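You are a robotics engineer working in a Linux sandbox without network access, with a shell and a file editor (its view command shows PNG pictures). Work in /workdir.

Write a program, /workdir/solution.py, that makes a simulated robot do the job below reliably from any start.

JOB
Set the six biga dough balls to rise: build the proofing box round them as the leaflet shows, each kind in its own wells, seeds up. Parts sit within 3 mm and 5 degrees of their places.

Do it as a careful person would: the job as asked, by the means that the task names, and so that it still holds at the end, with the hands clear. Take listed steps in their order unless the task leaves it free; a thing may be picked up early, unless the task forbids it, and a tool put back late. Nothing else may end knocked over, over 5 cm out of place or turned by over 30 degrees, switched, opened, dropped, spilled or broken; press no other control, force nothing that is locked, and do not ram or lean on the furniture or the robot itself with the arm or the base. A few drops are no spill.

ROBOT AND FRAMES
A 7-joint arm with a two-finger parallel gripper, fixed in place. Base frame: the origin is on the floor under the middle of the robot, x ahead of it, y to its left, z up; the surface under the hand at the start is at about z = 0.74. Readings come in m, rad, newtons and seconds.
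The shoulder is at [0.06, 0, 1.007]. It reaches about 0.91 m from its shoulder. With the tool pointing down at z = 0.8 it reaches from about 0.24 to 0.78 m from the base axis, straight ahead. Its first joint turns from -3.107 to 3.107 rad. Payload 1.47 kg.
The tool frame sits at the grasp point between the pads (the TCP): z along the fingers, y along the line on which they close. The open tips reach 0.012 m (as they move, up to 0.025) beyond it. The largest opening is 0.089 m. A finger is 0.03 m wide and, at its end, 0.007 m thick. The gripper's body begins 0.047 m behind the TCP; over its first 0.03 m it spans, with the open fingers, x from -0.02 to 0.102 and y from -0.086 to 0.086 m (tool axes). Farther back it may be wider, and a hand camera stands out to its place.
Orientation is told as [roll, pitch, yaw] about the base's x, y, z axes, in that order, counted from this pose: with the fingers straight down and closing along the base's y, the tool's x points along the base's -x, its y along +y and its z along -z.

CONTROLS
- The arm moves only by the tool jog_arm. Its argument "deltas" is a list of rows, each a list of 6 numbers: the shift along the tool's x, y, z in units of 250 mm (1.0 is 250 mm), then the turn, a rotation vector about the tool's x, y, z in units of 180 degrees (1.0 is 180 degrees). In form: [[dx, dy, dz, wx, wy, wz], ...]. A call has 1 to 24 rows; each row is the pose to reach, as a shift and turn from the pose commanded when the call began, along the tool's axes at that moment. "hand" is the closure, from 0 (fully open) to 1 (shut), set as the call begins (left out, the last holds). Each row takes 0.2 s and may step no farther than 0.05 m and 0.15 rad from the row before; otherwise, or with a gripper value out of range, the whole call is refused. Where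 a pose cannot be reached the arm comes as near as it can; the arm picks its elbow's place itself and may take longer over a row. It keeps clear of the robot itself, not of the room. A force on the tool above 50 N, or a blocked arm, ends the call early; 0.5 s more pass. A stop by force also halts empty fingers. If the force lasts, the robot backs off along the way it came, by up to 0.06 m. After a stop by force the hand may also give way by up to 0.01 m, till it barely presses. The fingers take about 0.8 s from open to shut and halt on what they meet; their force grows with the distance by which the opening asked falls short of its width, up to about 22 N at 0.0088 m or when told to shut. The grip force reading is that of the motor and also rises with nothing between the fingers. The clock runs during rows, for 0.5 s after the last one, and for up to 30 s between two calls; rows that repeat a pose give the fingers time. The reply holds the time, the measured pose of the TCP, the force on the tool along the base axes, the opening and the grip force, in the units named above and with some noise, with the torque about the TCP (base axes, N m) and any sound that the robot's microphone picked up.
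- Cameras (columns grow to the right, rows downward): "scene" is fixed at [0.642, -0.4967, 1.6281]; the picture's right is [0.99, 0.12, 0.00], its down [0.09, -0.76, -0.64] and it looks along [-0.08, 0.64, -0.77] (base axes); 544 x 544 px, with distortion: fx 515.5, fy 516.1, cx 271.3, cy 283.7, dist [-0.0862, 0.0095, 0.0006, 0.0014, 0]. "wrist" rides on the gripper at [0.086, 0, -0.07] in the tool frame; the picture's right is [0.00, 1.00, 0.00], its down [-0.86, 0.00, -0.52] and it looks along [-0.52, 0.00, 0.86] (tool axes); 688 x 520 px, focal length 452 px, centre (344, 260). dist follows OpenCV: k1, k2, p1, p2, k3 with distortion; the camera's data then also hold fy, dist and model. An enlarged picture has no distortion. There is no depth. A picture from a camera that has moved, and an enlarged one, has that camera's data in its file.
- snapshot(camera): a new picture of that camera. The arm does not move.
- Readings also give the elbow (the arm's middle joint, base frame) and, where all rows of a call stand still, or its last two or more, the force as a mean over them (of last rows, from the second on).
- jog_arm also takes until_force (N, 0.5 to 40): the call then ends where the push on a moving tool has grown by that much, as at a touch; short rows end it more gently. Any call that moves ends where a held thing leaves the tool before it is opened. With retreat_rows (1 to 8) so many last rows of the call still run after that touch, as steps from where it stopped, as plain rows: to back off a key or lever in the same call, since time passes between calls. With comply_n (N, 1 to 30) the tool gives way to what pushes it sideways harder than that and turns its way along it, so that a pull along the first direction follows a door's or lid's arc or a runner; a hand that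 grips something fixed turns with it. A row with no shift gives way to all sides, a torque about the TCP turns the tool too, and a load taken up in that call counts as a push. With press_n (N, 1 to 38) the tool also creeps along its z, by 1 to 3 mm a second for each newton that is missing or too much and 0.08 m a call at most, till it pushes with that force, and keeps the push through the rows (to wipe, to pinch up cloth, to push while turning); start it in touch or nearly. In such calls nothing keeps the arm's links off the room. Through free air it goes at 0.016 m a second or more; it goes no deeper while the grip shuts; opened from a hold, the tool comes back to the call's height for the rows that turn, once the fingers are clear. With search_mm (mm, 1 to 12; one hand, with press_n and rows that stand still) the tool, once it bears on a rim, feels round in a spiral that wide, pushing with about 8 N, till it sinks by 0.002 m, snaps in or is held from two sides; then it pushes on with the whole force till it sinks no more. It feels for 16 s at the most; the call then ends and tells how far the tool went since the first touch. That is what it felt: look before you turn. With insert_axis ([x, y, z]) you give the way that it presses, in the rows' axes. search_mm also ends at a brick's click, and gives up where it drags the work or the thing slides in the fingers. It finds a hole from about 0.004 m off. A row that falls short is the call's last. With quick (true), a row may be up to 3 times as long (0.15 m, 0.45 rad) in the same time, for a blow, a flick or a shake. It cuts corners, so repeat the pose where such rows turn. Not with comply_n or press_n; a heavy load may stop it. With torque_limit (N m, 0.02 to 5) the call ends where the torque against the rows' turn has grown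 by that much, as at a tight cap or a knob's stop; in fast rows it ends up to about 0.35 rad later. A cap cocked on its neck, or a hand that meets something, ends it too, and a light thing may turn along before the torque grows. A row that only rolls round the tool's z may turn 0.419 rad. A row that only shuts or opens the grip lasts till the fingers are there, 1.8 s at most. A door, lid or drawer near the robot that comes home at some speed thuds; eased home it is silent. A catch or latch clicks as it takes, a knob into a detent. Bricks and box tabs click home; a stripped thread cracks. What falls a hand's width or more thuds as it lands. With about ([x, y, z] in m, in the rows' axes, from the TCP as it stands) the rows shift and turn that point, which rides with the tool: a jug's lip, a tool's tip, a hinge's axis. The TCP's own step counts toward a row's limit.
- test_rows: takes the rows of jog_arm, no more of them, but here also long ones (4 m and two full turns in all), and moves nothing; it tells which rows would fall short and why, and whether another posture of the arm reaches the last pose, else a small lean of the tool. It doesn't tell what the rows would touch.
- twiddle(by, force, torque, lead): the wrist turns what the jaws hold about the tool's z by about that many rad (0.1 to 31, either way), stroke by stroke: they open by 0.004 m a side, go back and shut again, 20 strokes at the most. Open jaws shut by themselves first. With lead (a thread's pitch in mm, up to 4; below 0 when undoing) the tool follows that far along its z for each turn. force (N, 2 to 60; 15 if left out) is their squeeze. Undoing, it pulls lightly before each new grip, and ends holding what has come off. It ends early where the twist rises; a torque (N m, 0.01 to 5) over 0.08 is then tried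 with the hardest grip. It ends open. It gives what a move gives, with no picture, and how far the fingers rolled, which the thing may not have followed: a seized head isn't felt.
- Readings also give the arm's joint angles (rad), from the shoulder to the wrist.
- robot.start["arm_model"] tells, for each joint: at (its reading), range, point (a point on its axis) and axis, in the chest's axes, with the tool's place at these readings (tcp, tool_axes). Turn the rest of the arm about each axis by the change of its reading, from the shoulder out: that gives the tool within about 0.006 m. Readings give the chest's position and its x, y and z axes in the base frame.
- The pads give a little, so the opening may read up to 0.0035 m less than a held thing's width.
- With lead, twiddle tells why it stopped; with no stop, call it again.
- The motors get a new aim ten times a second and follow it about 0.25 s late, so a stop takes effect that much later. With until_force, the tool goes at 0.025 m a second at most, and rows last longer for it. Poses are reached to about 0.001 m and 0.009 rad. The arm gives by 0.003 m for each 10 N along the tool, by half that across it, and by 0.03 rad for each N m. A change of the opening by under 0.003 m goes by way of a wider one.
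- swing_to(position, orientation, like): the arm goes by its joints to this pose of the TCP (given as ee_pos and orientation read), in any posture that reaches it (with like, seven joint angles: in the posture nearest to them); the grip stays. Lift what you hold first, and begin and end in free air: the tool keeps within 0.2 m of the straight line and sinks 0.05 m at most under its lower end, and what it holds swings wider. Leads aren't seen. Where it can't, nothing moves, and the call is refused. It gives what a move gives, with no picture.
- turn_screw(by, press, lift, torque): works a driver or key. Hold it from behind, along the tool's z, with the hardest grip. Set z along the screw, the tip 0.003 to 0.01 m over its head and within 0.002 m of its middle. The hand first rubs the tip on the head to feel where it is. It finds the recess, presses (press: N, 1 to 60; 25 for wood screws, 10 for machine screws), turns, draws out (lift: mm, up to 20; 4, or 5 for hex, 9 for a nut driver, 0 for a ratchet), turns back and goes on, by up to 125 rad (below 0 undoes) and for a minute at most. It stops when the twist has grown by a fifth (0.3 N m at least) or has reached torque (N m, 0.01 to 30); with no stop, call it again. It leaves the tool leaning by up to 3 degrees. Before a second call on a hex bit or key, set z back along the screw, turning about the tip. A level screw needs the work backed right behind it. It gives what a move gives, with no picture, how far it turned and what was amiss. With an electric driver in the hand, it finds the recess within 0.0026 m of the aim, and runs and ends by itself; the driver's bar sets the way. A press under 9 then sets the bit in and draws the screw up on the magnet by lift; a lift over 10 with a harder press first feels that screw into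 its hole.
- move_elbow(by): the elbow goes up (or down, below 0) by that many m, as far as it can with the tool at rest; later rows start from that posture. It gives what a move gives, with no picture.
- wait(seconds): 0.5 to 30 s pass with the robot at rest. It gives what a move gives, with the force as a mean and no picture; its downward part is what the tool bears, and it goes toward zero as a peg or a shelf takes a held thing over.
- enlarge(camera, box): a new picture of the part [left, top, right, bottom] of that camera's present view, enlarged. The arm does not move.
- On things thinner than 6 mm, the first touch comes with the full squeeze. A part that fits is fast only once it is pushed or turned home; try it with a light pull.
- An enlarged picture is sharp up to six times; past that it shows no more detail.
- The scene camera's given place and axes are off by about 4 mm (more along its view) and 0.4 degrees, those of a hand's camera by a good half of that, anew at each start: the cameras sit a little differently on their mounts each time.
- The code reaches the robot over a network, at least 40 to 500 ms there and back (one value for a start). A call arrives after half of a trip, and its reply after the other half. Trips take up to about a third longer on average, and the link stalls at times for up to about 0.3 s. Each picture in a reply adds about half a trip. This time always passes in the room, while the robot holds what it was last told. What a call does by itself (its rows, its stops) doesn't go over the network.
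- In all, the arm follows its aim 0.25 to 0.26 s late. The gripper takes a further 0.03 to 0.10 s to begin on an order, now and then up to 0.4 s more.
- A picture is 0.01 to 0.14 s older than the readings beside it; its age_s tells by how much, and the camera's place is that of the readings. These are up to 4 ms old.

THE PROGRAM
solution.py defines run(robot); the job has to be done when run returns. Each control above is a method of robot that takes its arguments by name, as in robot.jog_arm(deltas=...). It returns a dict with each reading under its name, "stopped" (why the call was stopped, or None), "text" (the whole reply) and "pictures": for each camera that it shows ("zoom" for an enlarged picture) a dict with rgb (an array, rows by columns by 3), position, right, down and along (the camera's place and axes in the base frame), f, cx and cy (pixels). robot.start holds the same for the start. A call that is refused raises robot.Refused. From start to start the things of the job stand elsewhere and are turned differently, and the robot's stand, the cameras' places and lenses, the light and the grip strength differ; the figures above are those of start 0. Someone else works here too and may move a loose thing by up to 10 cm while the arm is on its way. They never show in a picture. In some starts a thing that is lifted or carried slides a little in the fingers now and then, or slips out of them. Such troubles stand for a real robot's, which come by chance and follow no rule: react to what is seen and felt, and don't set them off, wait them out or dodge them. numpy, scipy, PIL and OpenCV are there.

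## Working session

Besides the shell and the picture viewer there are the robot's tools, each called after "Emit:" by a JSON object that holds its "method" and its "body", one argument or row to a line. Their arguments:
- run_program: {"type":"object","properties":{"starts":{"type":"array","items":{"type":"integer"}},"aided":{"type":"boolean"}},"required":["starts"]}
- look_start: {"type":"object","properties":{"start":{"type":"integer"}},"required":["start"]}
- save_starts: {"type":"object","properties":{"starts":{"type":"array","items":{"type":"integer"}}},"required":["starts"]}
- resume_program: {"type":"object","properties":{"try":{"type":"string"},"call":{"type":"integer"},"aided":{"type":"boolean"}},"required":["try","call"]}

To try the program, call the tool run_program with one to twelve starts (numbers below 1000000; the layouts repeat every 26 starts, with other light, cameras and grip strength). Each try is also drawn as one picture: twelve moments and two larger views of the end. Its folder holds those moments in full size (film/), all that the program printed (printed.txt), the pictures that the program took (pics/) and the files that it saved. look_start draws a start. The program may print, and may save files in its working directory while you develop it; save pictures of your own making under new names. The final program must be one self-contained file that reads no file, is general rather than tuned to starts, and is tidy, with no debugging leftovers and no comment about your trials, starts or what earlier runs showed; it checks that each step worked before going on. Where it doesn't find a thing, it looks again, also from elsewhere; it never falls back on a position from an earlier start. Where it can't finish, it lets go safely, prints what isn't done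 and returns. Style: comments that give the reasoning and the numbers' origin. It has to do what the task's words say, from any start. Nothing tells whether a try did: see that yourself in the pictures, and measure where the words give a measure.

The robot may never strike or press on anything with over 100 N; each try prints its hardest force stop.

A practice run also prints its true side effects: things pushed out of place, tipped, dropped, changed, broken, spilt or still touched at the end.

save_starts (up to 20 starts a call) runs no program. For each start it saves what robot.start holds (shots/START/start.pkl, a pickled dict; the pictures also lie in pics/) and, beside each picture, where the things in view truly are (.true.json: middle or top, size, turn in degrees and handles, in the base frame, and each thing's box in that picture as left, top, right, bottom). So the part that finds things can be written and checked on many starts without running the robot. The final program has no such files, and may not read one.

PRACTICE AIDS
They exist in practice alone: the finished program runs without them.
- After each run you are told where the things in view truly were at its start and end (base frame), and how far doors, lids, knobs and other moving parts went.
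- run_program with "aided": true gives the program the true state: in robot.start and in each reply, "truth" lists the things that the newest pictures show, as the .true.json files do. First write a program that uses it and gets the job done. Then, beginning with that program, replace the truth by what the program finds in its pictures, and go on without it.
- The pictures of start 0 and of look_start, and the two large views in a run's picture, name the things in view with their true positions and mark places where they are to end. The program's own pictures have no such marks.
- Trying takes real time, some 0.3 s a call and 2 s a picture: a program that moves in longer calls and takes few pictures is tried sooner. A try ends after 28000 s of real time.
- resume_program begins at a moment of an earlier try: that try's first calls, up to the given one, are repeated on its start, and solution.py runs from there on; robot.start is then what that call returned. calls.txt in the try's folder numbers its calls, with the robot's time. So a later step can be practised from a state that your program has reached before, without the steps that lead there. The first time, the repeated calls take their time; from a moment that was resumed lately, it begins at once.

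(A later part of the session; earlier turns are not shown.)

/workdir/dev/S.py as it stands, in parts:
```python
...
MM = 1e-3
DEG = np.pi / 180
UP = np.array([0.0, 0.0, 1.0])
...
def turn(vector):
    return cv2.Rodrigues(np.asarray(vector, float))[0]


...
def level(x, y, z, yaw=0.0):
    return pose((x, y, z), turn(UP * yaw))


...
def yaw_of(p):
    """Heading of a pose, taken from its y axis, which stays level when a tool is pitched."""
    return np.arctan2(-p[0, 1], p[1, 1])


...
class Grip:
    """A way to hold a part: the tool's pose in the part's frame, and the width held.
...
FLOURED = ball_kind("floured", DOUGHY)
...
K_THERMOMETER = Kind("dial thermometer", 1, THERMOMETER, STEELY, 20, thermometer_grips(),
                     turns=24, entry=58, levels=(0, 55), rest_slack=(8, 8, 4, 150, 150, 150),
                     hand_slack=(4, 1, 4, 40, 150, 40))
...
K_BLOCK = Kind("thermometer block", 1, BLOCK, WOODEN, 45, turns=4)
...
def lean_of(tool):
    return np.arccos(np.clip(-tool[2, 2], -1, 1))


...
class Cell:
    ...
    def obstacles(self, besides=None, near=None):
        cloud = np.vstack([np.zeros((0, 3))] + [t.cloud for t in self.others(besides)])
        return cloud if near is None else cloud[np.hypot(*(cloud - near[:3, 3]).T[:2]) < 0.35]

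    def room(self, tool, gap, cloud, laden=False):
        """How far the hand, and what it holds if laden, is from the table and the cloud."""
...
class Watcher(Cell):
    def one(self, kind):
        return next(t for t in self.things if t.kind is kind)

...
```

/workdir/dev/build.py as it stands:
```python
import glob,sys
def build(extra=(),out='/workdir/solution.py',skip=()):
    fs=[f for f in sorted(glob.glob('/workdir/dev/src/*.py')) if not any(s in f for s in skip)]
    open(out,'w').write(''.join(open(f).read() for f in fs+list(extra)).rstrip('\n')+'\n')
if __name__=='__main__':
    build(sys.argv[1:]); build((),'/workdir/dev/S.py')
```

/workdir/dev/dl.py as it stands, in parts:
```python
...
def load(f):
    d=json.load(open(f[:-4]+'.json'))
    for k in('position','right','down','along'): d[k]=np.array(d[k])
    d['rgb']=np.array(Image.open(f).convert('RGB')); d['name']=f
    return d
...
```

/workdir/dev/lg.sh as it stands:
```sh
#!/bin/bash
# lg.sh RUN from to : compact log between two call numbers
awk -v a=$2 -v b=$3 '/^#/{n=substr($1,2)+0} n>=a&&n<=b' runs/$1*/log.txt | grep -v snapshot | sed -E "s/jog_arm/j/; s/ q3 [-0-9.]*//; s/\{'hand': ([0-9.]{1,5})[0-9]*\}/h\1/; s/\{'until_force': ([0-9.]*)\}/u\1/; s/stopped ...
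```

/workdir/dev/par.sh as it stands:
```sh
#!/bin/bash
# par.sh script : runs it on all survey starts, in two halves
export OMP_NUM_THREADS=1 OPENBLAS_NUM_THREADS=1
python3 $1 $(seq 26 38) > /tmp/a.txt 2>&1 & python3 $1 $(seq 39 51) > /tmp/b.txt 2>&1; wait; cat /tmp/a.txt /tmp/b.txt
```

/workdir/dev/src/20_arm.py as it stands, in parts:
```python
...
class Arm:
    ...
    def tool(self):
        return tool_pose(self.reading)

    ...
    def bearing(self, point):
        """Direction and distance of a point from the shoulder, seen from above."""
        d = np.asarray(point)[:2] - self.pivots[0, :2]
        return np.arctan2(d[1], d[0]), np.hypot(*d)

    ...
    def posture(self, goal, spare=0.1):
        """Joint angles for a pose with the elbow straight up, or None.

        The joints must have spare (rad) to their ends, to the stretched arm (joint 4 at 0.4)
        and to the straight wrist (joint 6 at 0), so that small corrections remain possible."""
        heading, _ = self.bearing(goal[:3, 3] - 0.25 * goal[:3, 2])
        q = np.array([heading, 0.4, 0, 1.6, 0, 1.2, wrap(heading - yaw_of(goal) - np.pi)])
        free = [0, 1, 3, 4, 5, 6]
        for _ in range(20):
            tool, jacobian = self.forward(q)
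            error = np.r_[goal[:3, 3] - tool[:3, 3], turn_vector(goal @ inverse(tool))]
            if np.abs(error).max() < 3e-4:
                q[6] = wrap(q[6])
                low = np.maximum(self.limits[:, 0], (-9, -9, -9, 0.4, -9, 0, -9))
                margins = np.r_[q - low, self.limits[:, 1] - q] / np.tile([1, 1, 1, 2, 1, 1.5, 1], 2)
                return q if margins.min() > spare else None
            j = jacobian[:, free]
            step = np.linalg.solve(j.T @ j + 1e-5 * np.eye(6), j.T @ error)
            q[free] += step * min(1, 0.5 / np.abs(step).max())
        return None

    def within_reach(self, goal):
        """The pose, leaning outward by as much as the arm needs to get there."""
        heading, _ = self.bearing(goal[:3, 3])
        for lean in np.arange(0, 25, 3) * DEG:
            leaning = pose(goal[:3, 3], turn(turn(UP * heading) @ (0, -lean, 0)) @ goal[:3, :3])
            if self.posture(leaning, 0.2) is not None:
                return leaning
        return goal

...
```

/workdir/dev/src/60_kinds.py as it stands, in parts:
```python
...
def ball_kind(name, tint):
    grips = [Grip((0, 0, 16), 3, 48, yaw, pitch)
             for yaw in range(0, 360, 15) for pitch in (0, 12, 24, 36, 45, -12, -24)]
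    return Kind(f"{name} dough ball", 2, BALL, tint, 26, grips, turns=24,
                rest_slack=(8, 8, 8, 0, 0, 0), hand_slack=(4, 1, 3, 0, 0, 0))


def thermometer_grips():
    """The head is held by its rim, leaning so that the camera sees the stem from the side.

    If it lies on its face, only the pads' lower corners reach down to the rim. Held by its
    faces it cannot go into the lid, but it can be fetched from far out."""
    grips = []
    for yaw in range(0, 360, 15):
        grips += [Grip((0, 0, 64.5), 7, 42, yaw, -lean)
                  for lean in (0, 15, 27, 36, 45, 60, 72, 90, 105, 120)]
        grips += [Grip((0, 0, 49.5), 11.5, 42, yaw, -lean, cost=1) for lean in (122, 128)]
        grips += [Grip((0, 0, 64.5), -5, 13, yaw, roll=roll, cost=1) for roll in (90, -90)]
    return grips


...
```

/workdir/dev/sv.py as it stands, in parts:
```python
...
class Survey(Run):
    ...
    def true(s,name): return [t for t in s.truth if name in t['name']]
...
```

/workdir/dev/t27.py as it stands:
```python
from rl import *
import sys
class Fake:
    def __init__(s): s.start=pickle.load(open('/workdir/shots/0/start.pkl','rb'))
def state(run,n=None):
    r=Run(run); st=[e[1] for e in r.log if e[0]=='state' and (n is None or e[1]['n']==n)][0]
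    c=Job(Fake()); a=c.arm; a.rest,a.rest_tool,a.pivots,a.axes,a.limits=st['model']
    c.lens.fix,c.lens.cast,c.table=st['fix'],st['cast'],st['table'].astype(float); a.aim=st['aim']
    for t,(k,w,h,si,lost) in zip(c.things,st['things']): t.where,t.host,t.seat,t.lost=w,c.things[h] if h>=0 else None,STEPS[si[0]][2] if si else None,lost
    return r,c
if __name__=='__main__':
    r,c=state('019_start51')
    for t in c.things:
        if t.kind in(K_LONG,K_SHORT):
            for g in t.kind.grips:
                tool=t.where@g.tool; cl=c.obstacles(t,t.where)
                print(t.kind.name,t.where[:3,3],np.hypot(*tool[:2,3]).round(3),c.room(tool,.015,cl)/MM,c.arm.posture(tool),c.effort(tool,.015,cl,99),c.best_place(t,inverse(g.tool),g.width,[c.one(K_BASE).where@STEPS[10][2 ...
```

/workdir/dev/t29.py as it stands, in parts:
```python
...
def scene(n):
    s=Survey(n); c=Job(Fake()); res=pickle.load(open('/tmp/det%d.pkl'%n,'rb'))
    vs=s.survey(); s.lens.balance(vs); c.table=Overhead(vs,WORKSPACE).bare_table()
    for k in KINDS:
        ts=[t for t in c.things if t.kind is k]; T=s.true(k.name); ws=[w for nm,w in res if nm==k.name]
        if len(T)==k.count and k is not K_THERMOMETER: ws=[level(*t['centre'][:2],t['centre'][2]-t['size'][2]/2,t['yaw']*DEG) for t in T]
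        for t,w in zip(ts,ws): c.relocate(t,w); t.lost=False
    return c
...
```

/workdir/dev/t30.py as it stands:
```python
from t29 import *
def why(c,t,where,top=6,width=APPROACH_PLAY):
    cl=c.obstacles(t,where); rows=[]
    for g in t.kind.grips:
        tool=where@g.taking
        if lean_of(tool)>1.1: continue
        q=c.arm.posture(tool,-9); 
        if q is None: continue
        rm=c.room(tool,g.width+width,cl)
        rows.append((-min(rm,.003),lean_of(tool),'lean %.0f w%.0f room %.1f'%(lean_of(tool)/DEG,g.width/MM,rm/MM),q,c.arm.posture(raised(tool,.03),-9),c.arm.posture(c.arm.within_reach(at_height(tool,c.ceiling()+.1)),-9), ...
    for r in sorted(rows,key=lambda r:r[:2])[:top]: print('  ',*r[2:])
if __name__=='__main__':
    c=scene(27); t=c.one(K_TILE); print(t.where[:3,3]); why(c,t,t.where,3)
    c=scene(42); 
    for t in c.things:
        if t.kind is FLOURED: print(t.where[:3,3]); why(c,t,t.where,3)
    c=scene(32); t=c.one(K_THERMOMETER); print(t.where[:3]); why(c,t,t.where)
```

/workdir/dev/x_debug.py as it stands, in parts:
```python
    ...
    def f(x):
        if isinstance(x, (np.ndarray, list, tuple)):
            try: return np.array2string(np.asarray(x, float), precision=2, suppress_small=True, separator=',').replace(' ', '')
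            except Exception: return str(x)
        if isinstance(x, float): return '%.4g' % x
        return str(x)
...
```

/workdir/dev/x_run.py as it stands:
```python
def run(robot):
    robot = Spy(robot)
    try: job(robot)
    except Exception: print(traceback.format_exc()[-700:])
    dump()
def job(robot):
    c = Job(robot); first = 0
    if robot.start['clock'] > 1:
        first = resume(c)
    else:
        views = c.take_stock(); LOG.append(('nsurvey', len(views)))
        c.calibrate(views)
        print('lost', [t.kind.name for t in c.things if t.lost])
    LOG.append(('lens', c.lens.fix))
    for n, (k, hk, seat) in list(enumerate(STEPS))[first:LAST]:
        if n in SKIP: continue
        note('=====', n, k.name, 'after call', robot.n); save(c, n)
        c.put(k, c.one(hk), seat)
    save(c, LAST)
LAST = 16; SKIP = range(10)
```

```bash
cd /workdir && python3 - <<'E'
import pickle,numpy as np
s=pickle.load(open('shots/0/start.pkl','rb')); print(np.array(s['arm_model']['range']))
E
python3 - <<'E'
p='/workdir/dev/src/20_arm.py'; s=open(p).read()
old=s[s.index("        heading, _ = self.bearing(goal[:3, 3] - 0.25 * goal[:3, 2])"):s.index("        q = np.array([heading, 0.4")]
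s=s.replace(old,"""        wrist = goal[:3, 3] - 0.25 * goal[:3, 2]
        if np.linalg.norm(wrist - self.pivots[0]) > 0.76:
            return None
        heading, _ = self.bearing(wrist)
""")
old=s[s.index("                low = np.maximum(self.limits[:, 0], (-9"):s.index("                return q if margins.min()")]
s=s.replace(old,"""                margins = np.r_[q - self.limits[:, 0], self.limits[:, 1] - q,
                                (q[3] - 0.4) / 2, q[5] / 1.5]
""")
s=s.replace("""        \"\"\"The pose, leaning outward by as much as the arm needs to get there.\"\"\"
        heading, _ = self.bearing(goal[:3, 3])
        for lean in np.arange(0, 25, 3) * DEG:
""","""        \"\"\"The pose, leaning outward (or inward, if near) by as much as the arm needs to get there.\"\"\"
        heading, radius = self.bearing(goal[:3, 3])
        for lean in np.arange(0, 25, 3) * DEG * np.sign(radius - 0.4):
""")
open(p,'w').write(s)
E
python3 dev/build.py dev/x_debug.py dev/x_run.py; cd /workdir; timeout 500 python3 dev/t30.py
```

```text
[[-3.05433  3.05433]
 [-2.02458  2.05949]
 [-3.05433  3.05433]
 [-0.05236  3.15905]
 [-3.05433  3.05433]
 [-1.65806  3.10669]
 [-3.05433  3.05433]]
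[0.32 0.03 0.74]
   lean 0 w54 room 6.6 [ 0.1  -0.2   0.    2.97 -0.    0.37 -1.44] [ 0.1  -0.35  0.    2.96 -0.    0.53 -1.44] [ 0.1  -0.74  0.    2.65 -0.    1.24 -1.44] 0.6093484075430023
   lean 0 w54 room 9.6 [ 0.1  -0.22  0.    2.97 -0.    0.39 -1.44] [ 0.1  -0.36  0.    2.96 -0.    0.54 -1.44] [ 0.1  -0.74  0.    2.65 -0.    1.24 -1.44] 0.418218036591094
   lean 0 w54 room 6.6 [ 0.1  -0.2   0.    2.97 -0.    0.37  1.7 ] [ 0.1  -0.35  0.    2.96 -0.    0.53  1.7 ] [ 0.1  -0.74  0.    2.65 -0.    1.24  1.7 ] 0.6093484075430023
[0.55 0.07 0.75]
   lean 0 w48 room 12.6 [ 0.13  0.37  0.    2.13 -0.    0.65 -0.85] [ 0.13  0.3   0.    2.12 -0.    0.72 -0.85] [ 0.13  0.09  0.    1.91 -0.    1.14 -0.85] 0.333333333333334
   lean 0 w48 room 12.6 [ 0.13  0.37  0.    2.13 -0.    0.65 -1.11] [ 0.13  0.3   0.    2.12 -0.    0.72 -1.11] [ 0.13  0.09  0.    1.91 -0.    1.14 -1.11] 0.333333333333334
   lean 0 w48 room 14.5 [ 0.13  0.37  0.    2.13 -0.    0.65 -1.37] [ 0.13  0.3   0.    2.12 -0.    0.72 -1.37] [ 0.13  0.09  0.    1.91 -0.    1.14 -1.37] 0.333333333333334
[ 0.88 -0.04  0.74]
   lean 24 w48 room 0.3 [-0.04  1.38  0.    0.53 -0.04  0.81  0.1 ] [-0.04  1.31  0.    0.57 -0.04  0.84  0.1 ] [-0.04  0.93  0.    0.86 -0.05  0.77  0.1 ] inf
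   lean 24 w48 room 0.3 [-0.04  1.38  0.    0.53 -0.04  0.81 -3.04] [-0.04  1.31  0.    0.57 -0.04  0.84 -3.04] None inf
   lean 36 w48 room 0.0 [ 0.02  1.27  0.    0.78 -0.63  0.67  1.09] [ 0.03  1.21  0.    0.82 -0.61  0.69  1.07] [ 0.03  0.92  0.    0.91 -0.57  0.77  1.  ] inf
[[-0.1   0.95 -0.31  0.94]
 [-0.28 -0.32 -0.9   0.09]
 [-0.96  0.    0.3   0.74]]
   lean 61 w13 room 2.5 [ 0.12  1.32  0.    0.82 -1.53  0.54  1.51] [ 0.12  1.24  0.    0.88 -1.5   0.54  1.48] [ 0.13  0.94  0.    0.99 -1.22  0.58  1.15] inf
   lean 43 w42 room -5.9 [ 0.05  1.37  0.    0.71 -0.46  0.36 -1.07] [ 0.05  1.29  0.    0.78 -0.45  0.37 -1.08] [ 0.06  1.    0.    0.86 -0.34  0.52 -1.2 ] inf
   lean 43 w42 room -6.1 [ 0.04  1.35  0.    0.78  0.22  0.27 -1.72] [ 0.03  1.27  0.    0.84  0.21  0.29 -1.71] [ 0.02  1.02  0.    0.8   0.12  0.57 -1.63] inf
   lean 47 w42 room -8.8 [-0.02  1.44  0.    0.58  0.79  0.51 -2.27] [-0.02  1.34  0.    0.67  0.79  0.52 -2.27] [-0.02  1.01  0.    0.87  0.76  0.54 -2.23] inf
   lean 57 w42 room -11.1 [ 0.02  1.36  0.    0.76  1.36  0.34 -3.  ] [ 0.01  1.27  0.    0.84  1.34  0.35 -2.97] [-0.    0.96  0.    0.98  0.97  0.43 -2.58] inf
   lean 57 w42 room -11.2 [-0.02  1.36  0.    0.77 -1.39  0.11 -0.27] [-0.02  1.28  0.    0.85 -1.36  0.11 -0.31] [ 0.02  0.93  0.    1.09 -0.76  0.19 -0.89] inf
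```

View /workdir/start0/pics/000_scene.png

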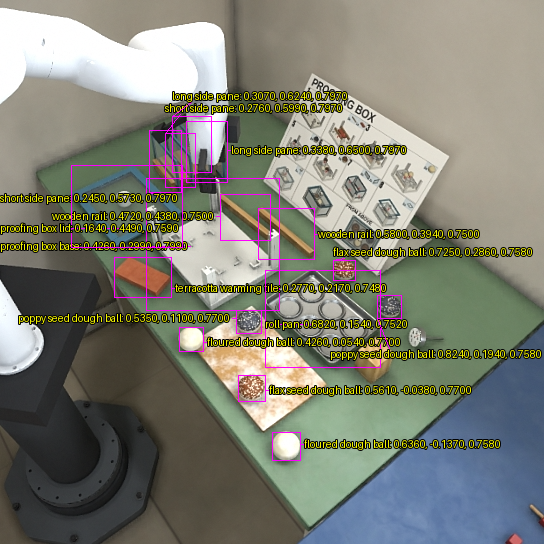

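```bash
cd /workdir && cat dev/sv.py | head -50; cat > dev/t31.py <<'E'
from t30 import *
np.set_printoptions(precision=3)
c=scene(42)
for t in c.things: print(t.kind.name,t.lost,t.where[:3,3],round(yaw_of(t.where)/DEG))
c=scene(34); t=c.one(K_THERMOMETER); print(t.where[:3], c.one(K_BLOCK).where[:3]); why(c,t,t.where,8)
E
python3 dev/t31.py
```

```text
from rl import *
STARTS=list(range(26,52))
class Survey(Run):
    def __init__(s,n):
        super().__init__(glob.glob('runs/01[678]_start%d'%n)[0]); s.n=n
        g=lambda k:[e for e in s.log if e[0]==k]
        s.ns=g('nsurvey')[0][1]; s.truth=g('truth')[0][1]; s.hover=[(e[1],e[2]) for e in g('hover')]
        s.state=g('state')[0][1]; s.nums=[e[1] for e in s.V]
    def survey(s,lens=None): return [s.view(n,lens) for n in s.nums[:s.ns]]
    def calib(s,lens=None): return [s.view(n,lens) for n in s.nums[s.ns:s.ns+5]]
    def true(s,name): return [t for t in s.truth if name in t['name']]
def crop(v,P,mm,size=160):
    px,d=v.project(np.array(P)); r=mm*MM*v.focal[0]/d
    M=np.array([[2*r/size,0,px[0]-r],[0,2*r/size,px[1]-r]])
    return cv2.warpAffine(v.raw,M,(size,size),flags=cv2.INTER_CUBIC|cv2.WARP_INVERSE_MAP)
proofing box base False [0.444 0.294 0.74 ] -44
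roll pan False [0.687 0.189 0.74 ] 43
proofing box lid False [0.176 0.446 0.741] -46
terracotta warming tile False [0.413 0.115 0.74 ] 128
leaflet False [0.734 0.425 0.74 ] -45
long side pane False [0.336 0.583 0.748] -45
long side pane False [0.364 0.612 0.748] -45
short side pane False [0.279 0.527 0.748] -45
short side pane False [0.307 0.555 0.748] -45
wooden rail False [0.587 0.352 0.74 ] -30
wooden rail False [0.5   0.543 0.74 ] 131
pane stand True [0. 0. 0.] 0
poppy seed dough ball False [0.767 0.044 0.74 ] -137
poppy seed dough ball False [ 0.668 -0.158  0.74 ] 53
flax seed dough ball False [ 0.771 -0.107  0.74 ] -16
flax seed dough ball False [0.617 0.016 0.752] -48
floured dough ball False [0.554 0.065 0.752] -124
floured dough ball False [ 0.883 -0.043  0.74 ] -112
floured board False [ 0.586 -0.01   0.74 ] 132
thermometer block False [0.822 0.01  0.74 ] 45
dial thermometer False [0.902 0.202 0.744] -136
[[-0.251 -0.5   -0.829  0.892]
 [ 0.145 -0.866  0.479  0.035]
 [-0.957  0.     0.29   0.744]] [[ 0.71  -0.704  0.001  0.822]
 [ 0.704  0.71   0.001  0.007]
 [-0.001  0.     1.     0.741]]
   lean 19 w42 room 0.0 [0.073 1.13  0.    0.943 0.078 0.742 0.653] [0.072 1.081 0.    0.946 0.075 0.789 0.657] [0.071 0.836 0.    0.956 0.069 0.919 0.667] inf
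   lean 28 w42 room 0.0 [ 0.148  1.093  0.     1.046 -0.495  0.666  1.013] [ 0.151  1.039  0.     1.059 -0.472  0.705  0.985] [ 0.17   0.895  0.     0.851 -0.358  1.035  0.821] inf
   lean 29 w42 room 0.0 [-0.014  1.193  0.     0.843  0.532  0.869  0.37 ] [-0.016  1.14   0.     0.855  0.516  0.906  0.394] [-0.026  0.885  0.     0.889  0.49   1.013  0.45 ] inf
   lean 31 w42 room 0.0 [ 0.211  1.278  0.     0.687 -0.576  0.994  0.871] [ 0.213  1.224  0.     0.703 -0.563  1.028  0.849] [ 0.217  0.888  0.     0.901 -0.591  1.018  0.869] inf
   lean 31 w42 room 0.0 [ 0.096  1.009  0.     1.267 -0.369  0.365  1.071] [ 0.1    0.95   0.     1.283 -0.338  0.406  1.04 ] [ 0.117  0.739  0.     1.166 -0.212  0.726  0.902] inf
   lean 37 w42 room 0.0 [ 0.15   1.042  0.     1.186 -0.834  0.534  1.326] [ 0.154  0.982  0.     1.21  -0.792  0.561  1.28 ] [ 0.181  0.767  0.     1.13  -0.572  0.808  1.014] inf
   lean 39 w42 room 0.0 [ 0.21   1.134  0.     1.002 -0.838  0.777  1.122] [ 0.213  1.076  0.     1.025 -0.813  0.802  1.088] [ 0.235  0.895  0.     0.897 -0.658  1.047  0.848] inf
   lean 39 w42 room 0.0 [ 0.089  0.997  0.     1.312 -0.897  0.293  1.572] [ 0.095  0.933  0.     1.345 -0.827  0.317  1.503] [ 0.131  0.678  0.     1.322 -0.492  0.559  1.158] inf
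```

```bash
cd /workdir && cat > dev/t31.py <<'E'
from t30 import *
np.set_printoptions(precision=2)
c=scene(42)
t=[t for t in c.things if t.kind is FLOURED][1]
cl=c.obstacles(t,t.where); rng=np.random.default_rng(0); out=[]
t.where=level(*t.where[:3,3],0)
for i in range(6000):
    y,p,r,h=rng.uniform(0,360),rng.uniform(-45,50),rng.uniform(-25,25),rng.choice([16,19])
    g=Grip((0,0,h),3,48,y,p,r); tool=t.where@g.tool
    if tool[0,2]<.25: continue
    q=c.arm.posture(tool,0.03)
    if q is None: continue
    out.append((c.room(tool,.058,cl)/MM,y,p,r,h,lean_of(tool)/DEG,*q[[3,5,6]]))
out.sort(reverse=True); print(np.array(out[:25]))
for n in STARTS:
    s=Survey(n); f=lambda k:[(np.round(t['centre'][:2],3).tolist(),round(t['yaw'])) for t in s.true(k)]
    print(n,f('block'),f('board'),f('leaflet'),f('box base'))
E
python3 dev/t31.py
```

```text
[[  5.54 135.88  22.73  10.47  19.    24.91   0.51   0.83   0.8 ]
 [  5.08 149.28  24.78  10.56  19.    26.8    0.77   0.64   0.49]
 [  5.04 153.47  21.4   11.8   19.    24.3    0.56   0.8    0.32]
 [  3.81 142.    20.67  14.2   19.    24.9    0.65   0.74   0.56]
 [  3.72 343.44 -25.21  -3.25  19.    25.41   0.67   0.72  -2.86]
 [  2.97 322.2  -21.32 -14.09  19.    25.37   0.68   0.71  -2.58]
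 [  2.94 164.77  25.72   1.36  19.    25.76   0.68   0.72   0.3 ]
 [  2.23 149.2   27.06  14.95  19.    30.64   0.94   0.48   0.38]
 [  2.05 128.88  18.57  18.02  19.    25.65   0.7    0.7    0.81]
 [  2.02 190.87  30.17  12.31  19.    32.36   0.5    0.86  -0.64]
 [  1.69 359.15 -30.76 -14.89  19.    33.85   0.81   0.64   2.61]
 [  1.49 105.16   3.87  24.79  19.    25.07   0.62   0.76   1.15]
 [  1.47 167.6   25.54  -1.75  19.    25.6    0.63   0.76   0.29]
 [  1.41 291.59 -11.94 -21.54  19.    24.49   0.6    0.77  -2.01]
 [  1.37 173.37  30.    15.71  19.    33.52   0.86   0.58  -0.41]
 [  1.33 234.33  49.05 -11.48  19.    50.04   0.84   0.71  -1.8 ]
 [  1.16 305.61 -16.61 -20.26  19.    25.97   0.73   0.68  -2.3 ]
 [  1.12 131.37  12.75  21.74  19.    25.04   0.53   0.82   0.63]
 [  1.12 309.17 -20.09 -16.78  19.    25.95   0.71   0.7   -2.29]
 [  1.09 297.88  -8.2  -23.6   19.    24.9    0.56   0.8   -2.24]
 [  1.05 339.17 -23.42 -12.83  16.    26.53   0.71   0.69  -3.  ]
 [  1.03 161.04  24.68   1.29  16.    24.71   0.53   0.81   0.37]
 [  1.03 326.31 -17.2  -20.29  19.    26.36   0.57   0.8   -2.83]
 [  1.03 181.78  32.19  13.99  19.    34.8    0.84   0.62  -0.61]
 [  0.92 120.5   13.57  21.79  19.    25.49   0.69   0.71   0.91]]
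26 [] [] [] [([0.426, 0.299], -45)]
27 [] [] [] [([0.474, -0.043], -91)]
28 [] [] [] [([0.463, 0.11], -90)]
29 [] [] [] [([0.461, 0.029], -90)]
30 [] [] [] [([0.468, 0.332], -50)]
31 [] [] [] [([0.435, 0.26], -40)]
32 [] [] [] [([0.495, 0.262], -53)]
33 [] [] [] [([0.463, -0.09], -90)]
34 [] [] [] [([0.462, 0.264], -45)]
35 [] [] [] [([0.388, 0.35], -46)]
36 [] [] [] [([0.468, 0.044], -85)]
37 [] [] [] [([0.386, 0.365], -44)]
38 [] [] [] [([0.405, 0.299], -43)]
39 [] [] [] [([0.522, 0.076], -93)]
40 [] [] [] [([0.461, -0.061], -92)]
41 [] [] [] [([0.467, -0.044], -97)]
42 [] [] [] [([0.444, 0.294], -44)]
43 [] [] [] [([0.398, 0.337], -47)]
44 [] [] [] [([0.423, 0.382], -43)]
45 [] [] [] [([0.426, 0.299], -45)]
46 [] [] [] [([0.422, 0.365], -44)]
47 [] [] [] [([0.519, 0.067], -88)]
48 [] [] [] [([0.474, -0.027], -89)]
49 [] [] [] [([0.32, 0.405], -45)]
50 [] [] [] [([0.409, 0.323], -43)]
51 [] [] [] [([0.305, 0.42], -47)]
```

```bash
cd /workdir && python3 - <<'E'
p='/workdir/dev/src/60_kinds.py'; s=open(p).read()
s=s.replace("""    grips = [Grip((0, 0, 16), 3, 48, yaw, pitch)
             for yaw in range(0, 360, 15) for pitch in (0, 12, 24, 36, 45, -12, -24)]
""","""    grips = [Grip((0, 0, z), 3, 48, yaw, pitch, roll, cost=cost) for yaw in range(0, 360, 15)
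             for pitch in (0, 12, 24, 30, 36, 45, -12, -24)
             for z, roll, cost in ((16, 0, 0), (18.5, 0, 0.7), (18.5, 11, 1), (18.5, -11, 1))]
""")
s=s.replace("""        grips += [Grip((0, 0, 64.5), -5, 13, yaw, roll=roll, cost=1) for roll in (90, -90)]
""","""        for roll, askew in itertools.product((90, -90), (0, 12, -12, 22, -22, 32, -32)):
            off_centre = turn(UP * yaw * DEG) @ (0, 13 * np.sign(roll), 64.5)
            grips.append(Grip(off_centre, 8, 13, yaw, roll=roll, askew=askew, cost=1))
""")
open(p,'w').write(s)
E
python3 dev/build.py dev/x_debug.py dev/x_run.py; cat > dev/t31.py <<'E'
from t30 import *
np.set_printoptions(precision=3)
g=Grip((0,0,64.5),-5,13,30,roll=90); print(g.tool[:3])
g=Grip(turn(UP*30*DEG)@(0,13,64.5),8,13,30,roll=90); print(g.tool[:3])
E
python3 dev/t31.py
```

```text
[[-0.866 -0.     0.5   -0.015]
 [-0.5    0.    -0.866  0.026]
 [ 0.    -1.    -0.     0.065]]
[[-0.866 -0.     0.5   -0.015]
 [-0.5    0.    -0.866  0.026]
 [ 0.    -1.    -0.     0.065]]
```

```bash
cd /workdir && time dev/par.sh dev/t29.py
```

```text
Still running in the background as job /tmp/bash_jobs.1000/639a22dd6538 (pid 4891).
```

Emit:
{"method": "run_program", "body": {
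  "starts": [49,26]
}}

```text
start 49: the program ran to its end; ended at 530 s after 315 calls; force stops 0; side effects: biga ball1 on the floor; biga ball2 on the floor; proof lid is still touched; picture: runs/020_start49/film.png
truly, at the start (base frame, m): proofing box base middle [0.32, 0.405, 0.799], turned -45.0 degrees; terracotta warming tile middle [0.164, 0.338, 0.748], turned 122.0 degrees; roll pan middle [0.621, 0.293, 0.752], turned -46.0 degrees; wooden rail middle [0.386, 0.536, 0.75], turned 137.0 degrees; wooden rail middle [0.481, 0.554, 0.75], turned -47.0 degrees; floured dough ball middle [0.308, 0.142, 0.763], turned 106.0 degrees; floured dough ball middle [0.704, 0.066, 0.758], turned -122.0 degrees; poppy seed dough ball middle [0.4, 0.128, 0.77], turned -52.0 degrees; poppy seed dough ball middle [0.516, 0.146, 0.77], turned -146.0 degrees; flax seed dough ball middle [0.475, -0.026, 0.762], turned -75.0 degrees; flax seed dough ball middle [0.272, 0.238, 0.758], turned -30.0 degrees; short side pane middle [0.196, 0.655, 0.797], turned -33.0 degrees; short side pane middle [0.218, 0.689, 0.797], turned -33.0 degrees; long side pane middle [0.24, 0.722, 0.797], turned -33.0 degrees; long side pane middle [0.262, 0.755, 0.797], turned -33.0 degrees; proofing box lid middle [0.035, 0.58, 0.759], turned -57.0 degrees
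truly, at the end (base frame, m): proofing box base middle [0.356, 0.259, 0.799], turned -66.0 degrees; terracotta warming tile middle [0.164, 0.338, 0.748], turned 122.0 degrees; roll pan middle [0.621, 0.293, 0.752], turned -46.0 degrees; wooden rail middle [0.386, 0.536, 0.75], turned 137.0 degrees; wooden rail middle [0.481, 0.554, 0.75], turned -47.0 degrees; floured dough ball middle [0.704, 0.067, 0.758], turned -122.0 degrees; poppy seed dough ball middle [0.429, 0.036, 0.77], turned -58.0 degrees; poppy seed dough ball middle [0.547, 0.042, 0.77], turned -152.0 degrees; flax seed dough ball middle [0.249, 0.213, 0.758], turned -85.0 degrees; short side pane middle [0.308, 0.364, 0.809], turned 24.0 degrees; short side pane middle [0.404, 0.155, 0.809], turned -156.0 degrees; long side pane middle [0.279, 0.224, 0.809], turned -66.0 degrees; long side pane middle [0.434, 0.294, 0.809], turned -66.0 degrees; proofing box lid middle [0.362, 0.448, 0.896], turned 139.0 degrees; dial thermometer middle [0.664, 0.043, 0.753], turned -156.0 degrees; slotted pane stand middle [0.198, 0.652, 0.755], turned -90.0 degrees
lost []
Trying again: the long side pane does not go in.
Trying again: the long side pane does not go in.
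Trying again: the long side pane is not where it was.
Trying again: the short side pane is not where it was.
Trying again: the short side pane is not where it was.
Trying again: the hand was stopped on its way (stopped in row 3: the force on the tool changed by as much as was asked; the commanded pose now lies on the row's line, as far along as the tool got).
Trying again: the short side pane does not go in.
Trying again: the proofing box lid is not seen in the hand.
Trying again: the proofing box lid is not seen in the hand.
Trying again: the proofing box lid is not seen in the hand.
Trying again: the proofing box lid is not seen in the hand.
Trying again: the proofing box lid is not seen in the hand.
Trying again: the proofing box lid is not seen in the hand.
Traceback (most recent call last):
  File "solution.py", line 1713, in run
    try: job(robot)
         ~~~^^^^^^^
  File "solution.py", line 1728, in job
    c.put(k, c.one(hk), seat)
    ~~~~~^^^^^^^^^^^^^^^^^^^^
  File "solution.py", line 1639, in put
    raise Trouble(f"the {kind.name} is not in its place")
<run_path>.Trouble: the proofing box lid is not in its place

start 26: the program ran to its end; ended at 343 s after 208 calls; force stops 0; side effects: none; picture: runs/020_start26/film.png
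truly, at the start (base frame, m): proofing box base middle [0.426, 0.299, 0.799], turned -45.0 degrees; terracotta warming tile middle [0.277, 0.217, 0.748], turned 157.0 degrees; roll pan middle [0.682, 0.154, 0.752], turned -42.0 degrees; wooden rail middle [0.472, 0.438, 0.75], turned 139.0 degrees; wooden rail middle [0.58, 0.394, 0.75], turned -44.0 degrees; floured dough ball middle [0.426, 0.054, 0.77], turned -169.0 degrees; floured dough ball middle [0.636, -0.137, 0.758], turned 97.0 degrees; poppy seed dough ball middle [0.824, 0.194, 0.758], turned 147.0 degrees; poppy seed dough ball middle [0.535, 0.11, 0.77], turned -45.0 degrees; flax seed dough ball middle [0.561, -0.038, 0.77], turned -15.0 degrees; flax seed dough ball middle [0.725, 0.286, 0.758], turned 23.0 degrees; short side pane middle [0.245, 0.573, 0.797], turned -50.0 degrees; short side pane middle [0.276, 0.599, 0.797], turned -50.0 degrees; long side pane middle [0.307, 0.624, 0.797], turned -50.0 degrees; long side pane middle [0.338, 0.65, 0.797], turned -50.0 degrees; proofing box lid middle [0.164, 0.449, 0.759], turned -44.0 degrees
truly, at the end (base frame, m): proofing box base middle [0.427, 0.298, 0.799], turned -45.0 degrees; terracotta warming tile middle [0.277, 0.217, 0.748], turned 157.0 degrees; roll pan middle [0.682, 0.154, 0.752], turned -42.0 degrees; wooden rail middle [0.472, 0.438, 0.75], turned 139.0 degrees; wooden rail middle [0.58, 0.394, 0.75], turned -44.0 degrees; floured dough ball middle [0.426, 0.054, 0.77], turned -169.0 degrees; floured dough ball middle [0.636, -0.137, 0.758], turned 97.0 degrees; poppy seed dough ball middle [0.824, 0.194, 0.758], turned 147.0 degrees; poppy seed dough ball middle [0.535, 0.11, 0.77], turned -45.0 degrees; flax seed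 dough ball middle [0.561, -0.038, 0.77], turned -15.0 degrees; flax seed dough ball middle [0.725, 0.286, 0.758], turned 23.0 degrees; short side pane middle [0.245, 0.573, 0.797], turned -50.0 degrees; short side pane middle [0.276, 0.599, 0.797], turned -50.0 degrees; long side pane middle [0.307, 0.624, 0.797], turned -50.0 degrees; long side pane middle [0.487, 0.359, 0.809], turned -45.0 degrees; proofing box lid middle [0.164, 0.449, 0.759], turned -44.0 degrees
lost ['leaflet']
Trying again: the long side pane does not go in.
Trying again: the long side pane does not go in.
Trying again: the long side pane does not go in.
Trying again: the long side pane does not go in.
Trying again: the long side pane lies 3.1 mm off.
Trying again: the long side pane lies 2.3 mm off.
Traceback (most recent call last):
  File "solution.py", line 1713, in run
    try: job(robot)
         ~~~^^^^^^^
  File "solution.py", line 1728, in job
    c.put(k, c.one(hk), seat)
    ~~~~~^^^^^^^^^^^^^^^^^^^^
  File "solution.py", line 1639, in put
    raise Trouble(f"the {kind.name} is not in its place")
<run_path>.Trouble: the long side pane is not in its place
```

```bash
cat /tmp/a.txt /tmp/b.txt
```

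```text
26 45s wo0/0c0.4 wo0/0c0.4 po24/24 fl12/12 di36/36
27 106s wo0/0c0.4 wo0/0c0.4 STAGE(23/90c1.0>0 t90) di30/60
28 36s wo0/0c0.4 wo0/0c0.4 di36/36
29 100s FAIL:terrac wo0/0c0.4 wo0/0c0.4 fl12/12 STAGE(0/72>0 t72) di27/45
30 111s wo5/0c1.9 wo0/0c0.4 fl24/24 lo13/0c2.3 lo5/0c1.5 STAGE(22/90c1.0>0 t90) di45/45
31 100s wo0/0c0.4 wo0/0c0.4 STAGE(59/122c1.0>32 t90) di45/45
32 106s te18/18c3.3 wo9/0c2.3 wo0/0c0.4 fl12/12 STAGE(44/90c3.2>0 t90) di45/45
33 201s wo0/0c0.4 wo0/0c0.4 fl12/12 fl24/24 STAGE(23/90>0 t90) di30/60
34 126s wo0/0c0.4 wo0/0c0.4 fl12/12 fl12/12 lo5/0c1.5 STAGE(20/90c5.2>0 t90) di45/45
35 104s wo0/0c0.4 wo0/0c0.4 po12/12 lo9/0c1.9 STAGE(28/90c4.2>0 t90) di30/60
36 111s te18/18c3.3 wo0/0c0.4 wo0/0c0.4 STAGE(34/90c1.0>0 t90) di30/60
37 36s wo0/0c0.4 wo0/0c0.4 lo9/0c1.9 lo5/0c1.5 di29/27
38 40s wo0/0c0.4 wo0/0c0.4 po24/24 lo5/0c1.5 di13/60
39 39s wo0/0c0.4 wo0/0c0.4 lo5/0c1.5 di55/36
40 111s te18/18c3.3 wo0/0c0.4 wo0/0c0.4 fl12/12 STAGE(59/122c1.0>32 t90) di30/60
41 41s te18/18c3.3 wo0/0c0.4 wo0/0c0.4 fl12/12 di37/36
42 58s FAIL:terrac wo0/0c0.4 wo0/0c0.4 FAIL:floure fl12/12 di37/36
43 106s wo0/0c0.4 wo0/0c0.4 fl16/16c1.0 lo5/0c1.5 STAGE(18/90>0 t90) di45/45
44 115s wo5/0c1.9 wo0/0c0.4 po12/12 fl12/12 lo17/0c2.7 lo9/0c1.9 STAGE(35/90c1.0>0 t90) di30/60
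45 50s wo0/0c0.4 wo17/0c3.1 fl24/24 lo5/0c1.5 di37/36
46 43s wo9/0c2.3 wo0/0c0.4 po24/24 lo9/0c1.9 lo5/0c1.5 di46/27
47 38s wo9/0c2.3 wo0/0c0.4 lo9/0c1.9 di37/36
48 41s wo0/0c0.4 wo0/0c0.4 di14/60
49 99s wo0/0c0.4 wo0/0c0.4 lo17/0c2.7 lo9/0c1.9 sh5/0c1.5 di36/36
50 61s wo0/0c0.4 wo0/0c0.4 fl12/12 di37/36
51 36s wo0/0c0.4 wo0/0c0.4 lo13/0c2.3 lo5/0c1.5 sh5/0c1.5 di27/45
```

View /workdir/runs/020_start26/film.png

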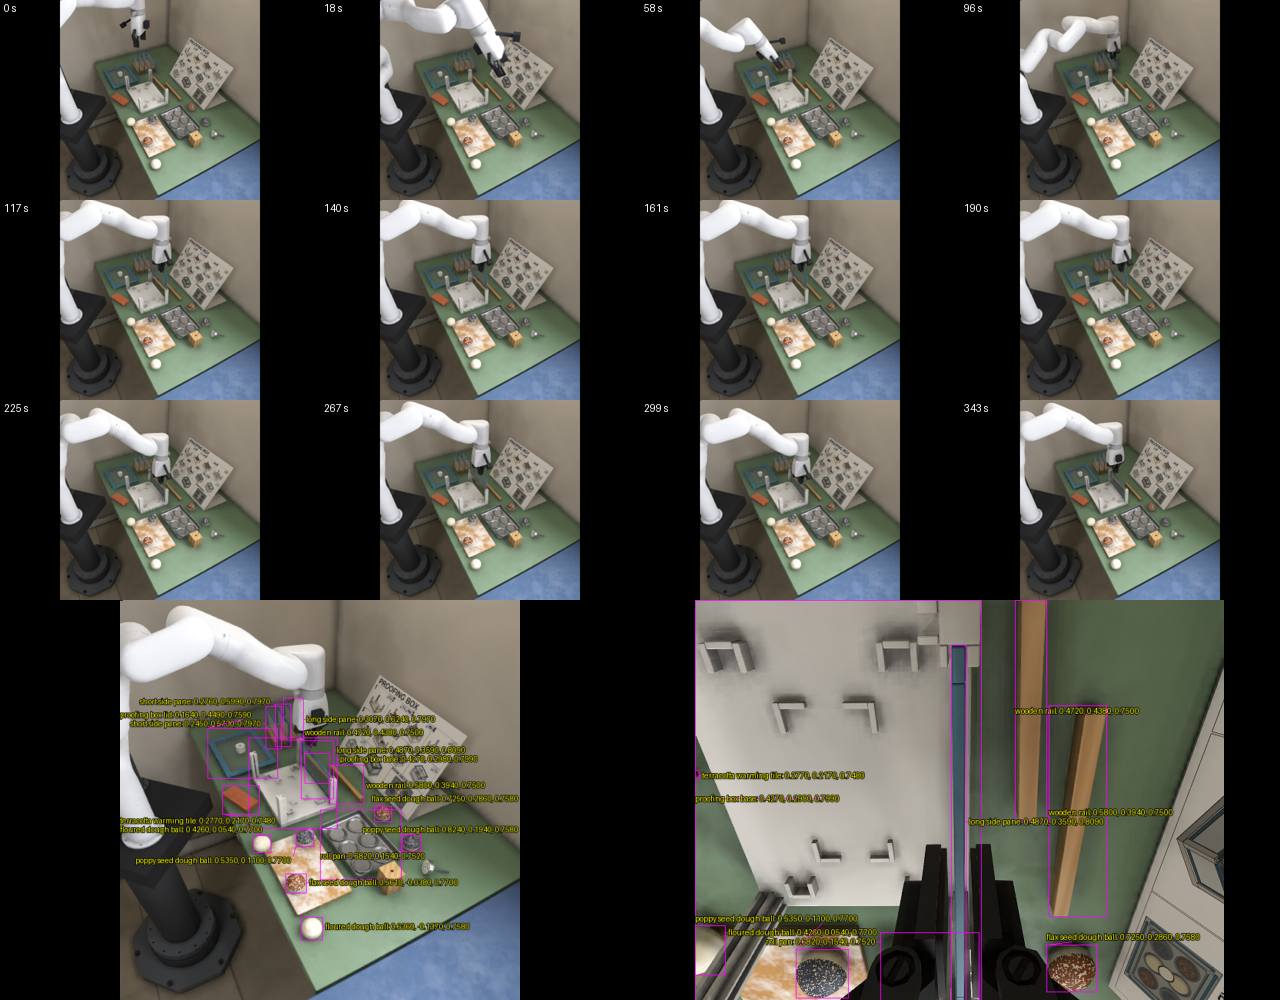

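```bash
cd /workdir && grep -n "=====" runs/020_start26/log.txt; dev/lg.sh 020_start26 34 85 190
```

```text
564:===== 10 long side pane after call 24
#34 104.4 j 12  [549.5,297.3,982.3] F [0.4,-0.5,-0.7] [-0.01,-0.02,0.02] gap 4.9/27N 
  fit LONG_PANE [35.] d [-0.59,-0.14,2.84] [-0.93,8.18,1.49] sup 1.00 1.00 at [523.99,322.74,869.77] -45.39
  fit BASE [35.] d [-0.08,-0.26,0.] [0.,0.,-1.68] sup 0.96 0.93 at [426.87,298.,740.16] -45.15
#36 106.0 j 3  [513.4,330.6,983.2] F [-0.3,0.8,-1.] [0.,-0.03,0.02] gap 4.9/27N 
#37 107.1 j 2 u4 [514.,330.6,975.8] F [-0.3,-0.2,-1.1] [-0.02,-0.02,0.02] gap 4.9/27N 
  fit LONG_PANE [38.] d [0.32,0.04,-0.37] [-0.05,-13.94,-0.53] sup 0.99 0.98 at [487.1,357.51,864.41] -45.01
  fit BASE [35.,38.] d [0.17,-0.05,0.] [0.,0.,-0.01] sup 0.94 0.89 at [426.95,297.85,740.16] -45.15
settle [0.47,0.64,-1.25] [-8.7,-7.54,-2.4]
#39 108.6 j 2  [514.4,333.,974.] F [0.2,-0.3,-0.3] [0.,-0.01,-0.01] gap 4.9/27N 
settle [-0.38,-0.79,0.89] [-0.22,-3.28,-3.39]
#40 109.7 j 2  [514.5,331.6,975.2] F [-0.2,-1.5,-0.9] [-0.01,-0.04,0.07] gap 4.9/27N 
settle [-0.48,0.61,-0.31] [-0.22,-3.28,-3.39]
#41 110.9 j 2  [514.,334.1,975.9] F [-0.2,0.2,-0.9] [-0.01,-0.02,0.] gap 4.9/27N 
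#42 112.1 j 3  [514.,333.9,975.9] F [0.2,-0.4,-0.6] [-0.03,-0.02,0.04] gap 4.9/26N 
#43 115.0 j 10 u3 [514.3,333.6,966.3] F [-0.1,0.5,-0.7] [-0.05,0.,0.01] gap 4.9/27N 
#44 116.2 j 3  [514.3,333.6,966.5] F [-0.6,-0.3,-1.2] [-0.02,-0.01,-0.03] gap 4.9/27N 
entry False [-0.8,0.1,-0.6,0.01,0.01,-0.07] 0.01414 -3.385
#45 117.3 j 18 u3 [514.6,333.6,964.7] F [-0.2,0.1,-0.6] [-0.02,-0.05,-0.01] gap 4.9/26N TOUCH2
left 92.81
#46 118.3 j 2  [514.3,333.1,974.8] F [-0.1,-1.,-0.7] [-0.02,-0.06,-0.04] gap 4.9/27N 
#47 119.4 j 2  [513.9,331.6,975.] F [-0.1,-0.2,-0.6] [-0.02,-0.03,0.01] gap 4.9/27N 
#48 120.4 j 2 u4 [513.9,331.7,974.9] F [0.4,-0.6,-0.9] [-0.02,-0.01,-0.03] gap 4.9/26N 
  fit LONG_PANE [49.] d [-0.27,-0.38,-0.28] [-8.75,4.62,1.18] sup 0.99 0.98 at [487.23,357.07,863.29] -45.03
  fit BASE [35.,49.] d [-0.16,0.03,0.] [0.,0.,0.31] sup 0.95 0.89 at [426.86,297.98,740.16] -45.13
settle [0.23,1.23,-0.13] [9.24,-6.18,-1.87]
#50 122.0 j 2  [513.4,331.1,975.3] F [0.,-0.1,-1.2] [-0.01,-0.01,0.] gap 4.9/27N 
settle [-0.5,0.59,-0.53] [-1.4,4.4,0.09]
#51 123.0 j 2  [513.2,332.4,974.9] F [0.3,0.3,-1.1] [-0.03,-0.02,-0.01] gap 4.9/27N 
settle [-0.28,-0.69,-0.13] [-1.4,4.4,-0.91]
#52 124.0 j 2  [513.5,331.3,974.4] F [0.6,0.,-1.] [-0.03,-0.05,-0.01] gap 4.9/26N 
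#53 125.2 j 3  [513.5,331.4,974.5] F [-0.5,-0.1,-0.8] [0.03,-0.01,-0.03] gap 4.9/27N 
#54 127.5 j 8 u3 [512.7,331.8,966.4] F [0.4,0.1,-1.2] [-0.02,-0.03,-0.02] gap 4.9/26N 
#55 128.7 j 3  [512.7,331.8,966.5] F [-0.8,0.6,-1.] [-0.02,-0.03,0.01] gap 4.9/28N 
entry False [-0.3,0.7,-0.2,-0.05,-0.02,0.04] -0.04955 -3.272
#56 132.0 j 18 u3 [512.5,332.4,910.] F [-1.2,1.1,-0.7] [0.1,0.07,0.02] gap 4.9/27N TOUCH13
left 38.38
#57 133.8 j 6  [512.3,332.5,975.5] F [-0.5,0.,-1.1] [-0.03,-0.03,-0.03] gap 4.9/27N 
#58 134.8 j 2  [513.5,331.8,975.1] F [-0.4,-0.5,-0.2] [-0.04,-0.05,0.03] gap 4.9/26N 
#59 135.9 j 2 u4 [513.3,331.9,975.1] F [0.,0.7,-0.6] [-0.03,-0.02,0.01] gap 4.9/26N 
  fit LONG_PANE [60.] d [0.43,0.27,0.18] [0.29,-2.33,-0.51] sup 0.99 0.98 at [487.83,358.24,863.4] -44.99
  fit BASE [35.,60.] d [-0.01,-0.12,0.] [0.,0.,0.26] sup 0.95 0.91 at [426.77,297.9,740.16] -45.12
settle [-0.47,-0.,-0.24] [-3.95,3.66,-2.18]
#61 137.6 j 3  [513.3,331.9,975.1] F [-0.1,-0.7,-1.2] [-0.02,0.,0.01] gap 4.9/26N 
#62 140.1 j 9 u3 [513.5,330.6,967.8] F [-0.2,0.7,-1.6] [-0.04,-0.04,0.01] gap 4.9/27N 
#63 141.3 j 3  [513.5,330.7,967.9] F [0.3,0.7,-1.7] [-0.01,-0.05,0.] gap 4.9/26N 
entry False [0.4,1.4,-0.5,0.01,-0.05,-0.01] -0.0282 -1.964
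#64 142.4 j 19 u3 [514.1,330.7,966.4] F [0.2,-0.6,-0.1] [-0.03,-0.05,0.01] gap 4.9/26N TOUCH2
left 94.53
#65 143.5 j 2  [514.2,331.2,974.6] F [0.1,-0.6,-1.1] [-0.04,-0.04,-0.02] gap 4.9/26N 
TROUBLE the long side pane does not go in
#66 144.6 j 2  [514.1,331.2,985.4] F [-0.9,1.,-0.8] [-0.03,0.,-0.01] gap 4.9/27N 
#67 145.8 j 3  [548.9,297.4,984.2] F [0.3,-0.3,-1.6] [-0.02,0.,-0.01] gap 4.9/27N 
  fit LONG_PANE [68.] d [-0.71,-0.1,0.83] [-3.05,19.65,-0.35] sup 1.00 1.00 at [523.36,322.19,871.1] -44.98
  fit BASE [68.] d [-0.03,0.06,0.] [0.,0.,-0.11] sup 0.96 0.92 at [426.79,297.97,740.16] -45.12
#69 147.5 j 3  [513.4,331.8,985.8] F [0.1,-0.2,-0.4] [-0.02,-0.02,0.03] gap 4.9/27N 
#70 148.7 j 2 u4 [513.6,330.3,976.6] F [-0.2,-0.7,-1.2] [-0.05,-0.02,0.01] gap 4.9/26N 
  fit LONG_PANE [71.] d [0.11,0.07,-0.73] [1.56,-11.3,0.49] sup 0.99 0.98 at [486.13,357.33,865.24] -45.00
  fit BASE [68.,71.] d [0.02,-0.14,0.] [0.,0.,0.36] sup 0.96 0.95 at [426.7,297.85,740.16] -45.10
settle [1.13,0.87,-2.08] [-6.14,-10.6,-1.76]
#72 150.2 j 2  [513.9,332.9,974.1] F [-0.3,0.2,-0.1] [0.01,-0.03,0.02] gap 4.9/26N 
settle [-0.59,-1.11,0.91] [-0.52,2.15,-1.72]
#73 151.2 j 2  [513.4,331.7,975.1] F [-0.7,-0.3,-0.6] [0.01,-0.05,0.04] gap 4.9/27N 
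settle [-0.09,0.09,-0.09] [-0.52,2.15,-1.72]
#74 152.5 j 3  [513.4,331.8,975.] F [0.2,-1.2,-2.] [0.,-0.01,0.] gap 4.9/26N 
#75 154.7 j 8 u3 [513.2,331.9,966.3] F [0.6,-0.5,-1.3] [0.,-0.07,0.] gap 4.9/27N 
#76 155.9 j 3  [513.3,332.,966.6] F [0.4,0.3,-0.4] [0.01,-0.01,0.02] gap 4.9/27N 
entry False [0.2,1.5,1.6,0.01,0.,0.02] 0.007084 -3.411
#77 160.6 j 20  [512.6,332.8,967.6] F [-0.1,-0.2,-1.2] [-0.01,0.01,0.] gap 4.9/27N 
#78 161.9 j 4  [513.,331.9,967.1] F [0.4,0.1,-1.3] [-0.03,-0.01,-0.06] gap 4.9/26N 
#79 163.0 j 2 u3 [512.9,331.9,967.] F [-0.1,0.5,-0.6] [-0.04,-0.05,0.02] gap 4.9/27N 
#80 164.2 j 3  [512.9,331.9,966.7] F [-0.1,0.,-1.4] [-0.02,-0.01,0.01] gap 4.9/27N 
entry False [-0.3,1.2,0.6,-0.02,0.,0.01] -0.01417 -3.311
#81 168.1 j 18 u3 [512.6,332.6,895.9] F [-1.3,1.,0.1] [0.04,0.03,-0.02] gap 4.9/27N TOUCH16
left 23.89
#82 169.9 j 6  [513.3,332.6,974.9] F [1.,-0.1,-0.6] [-0.03,-0.02,0.] gap 4.9/27N 
#83 170.9 j 2  [514.1,331.9,974.2] F [-0.2,0.9,-0.5] [0.03,-0.04,-0.01] gap 4.9/26N 
#84 172.0 j 2 u4 [514.4,331.9,975.2] F [0.4,0.5,-1.3] [-0.02,0.01,0.01] gap 4.9/26N 
  fit LONG_PANE [85.] d [0.16,0.01,-0.29] [3.27,-3.6,-0.28] sup 0.99 0.98 at [488.43,358.72,863.77] -44.99
  fit BASE [68.,85.] d [-0.06,0.13,0.] [0.,0.,-0.11] sup 0.97 0.97 at [426.75,297.99,740.16] -45.11
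settle [-1.11,-0.39,-0.61] [-5.38,1.91,-2.13]
```

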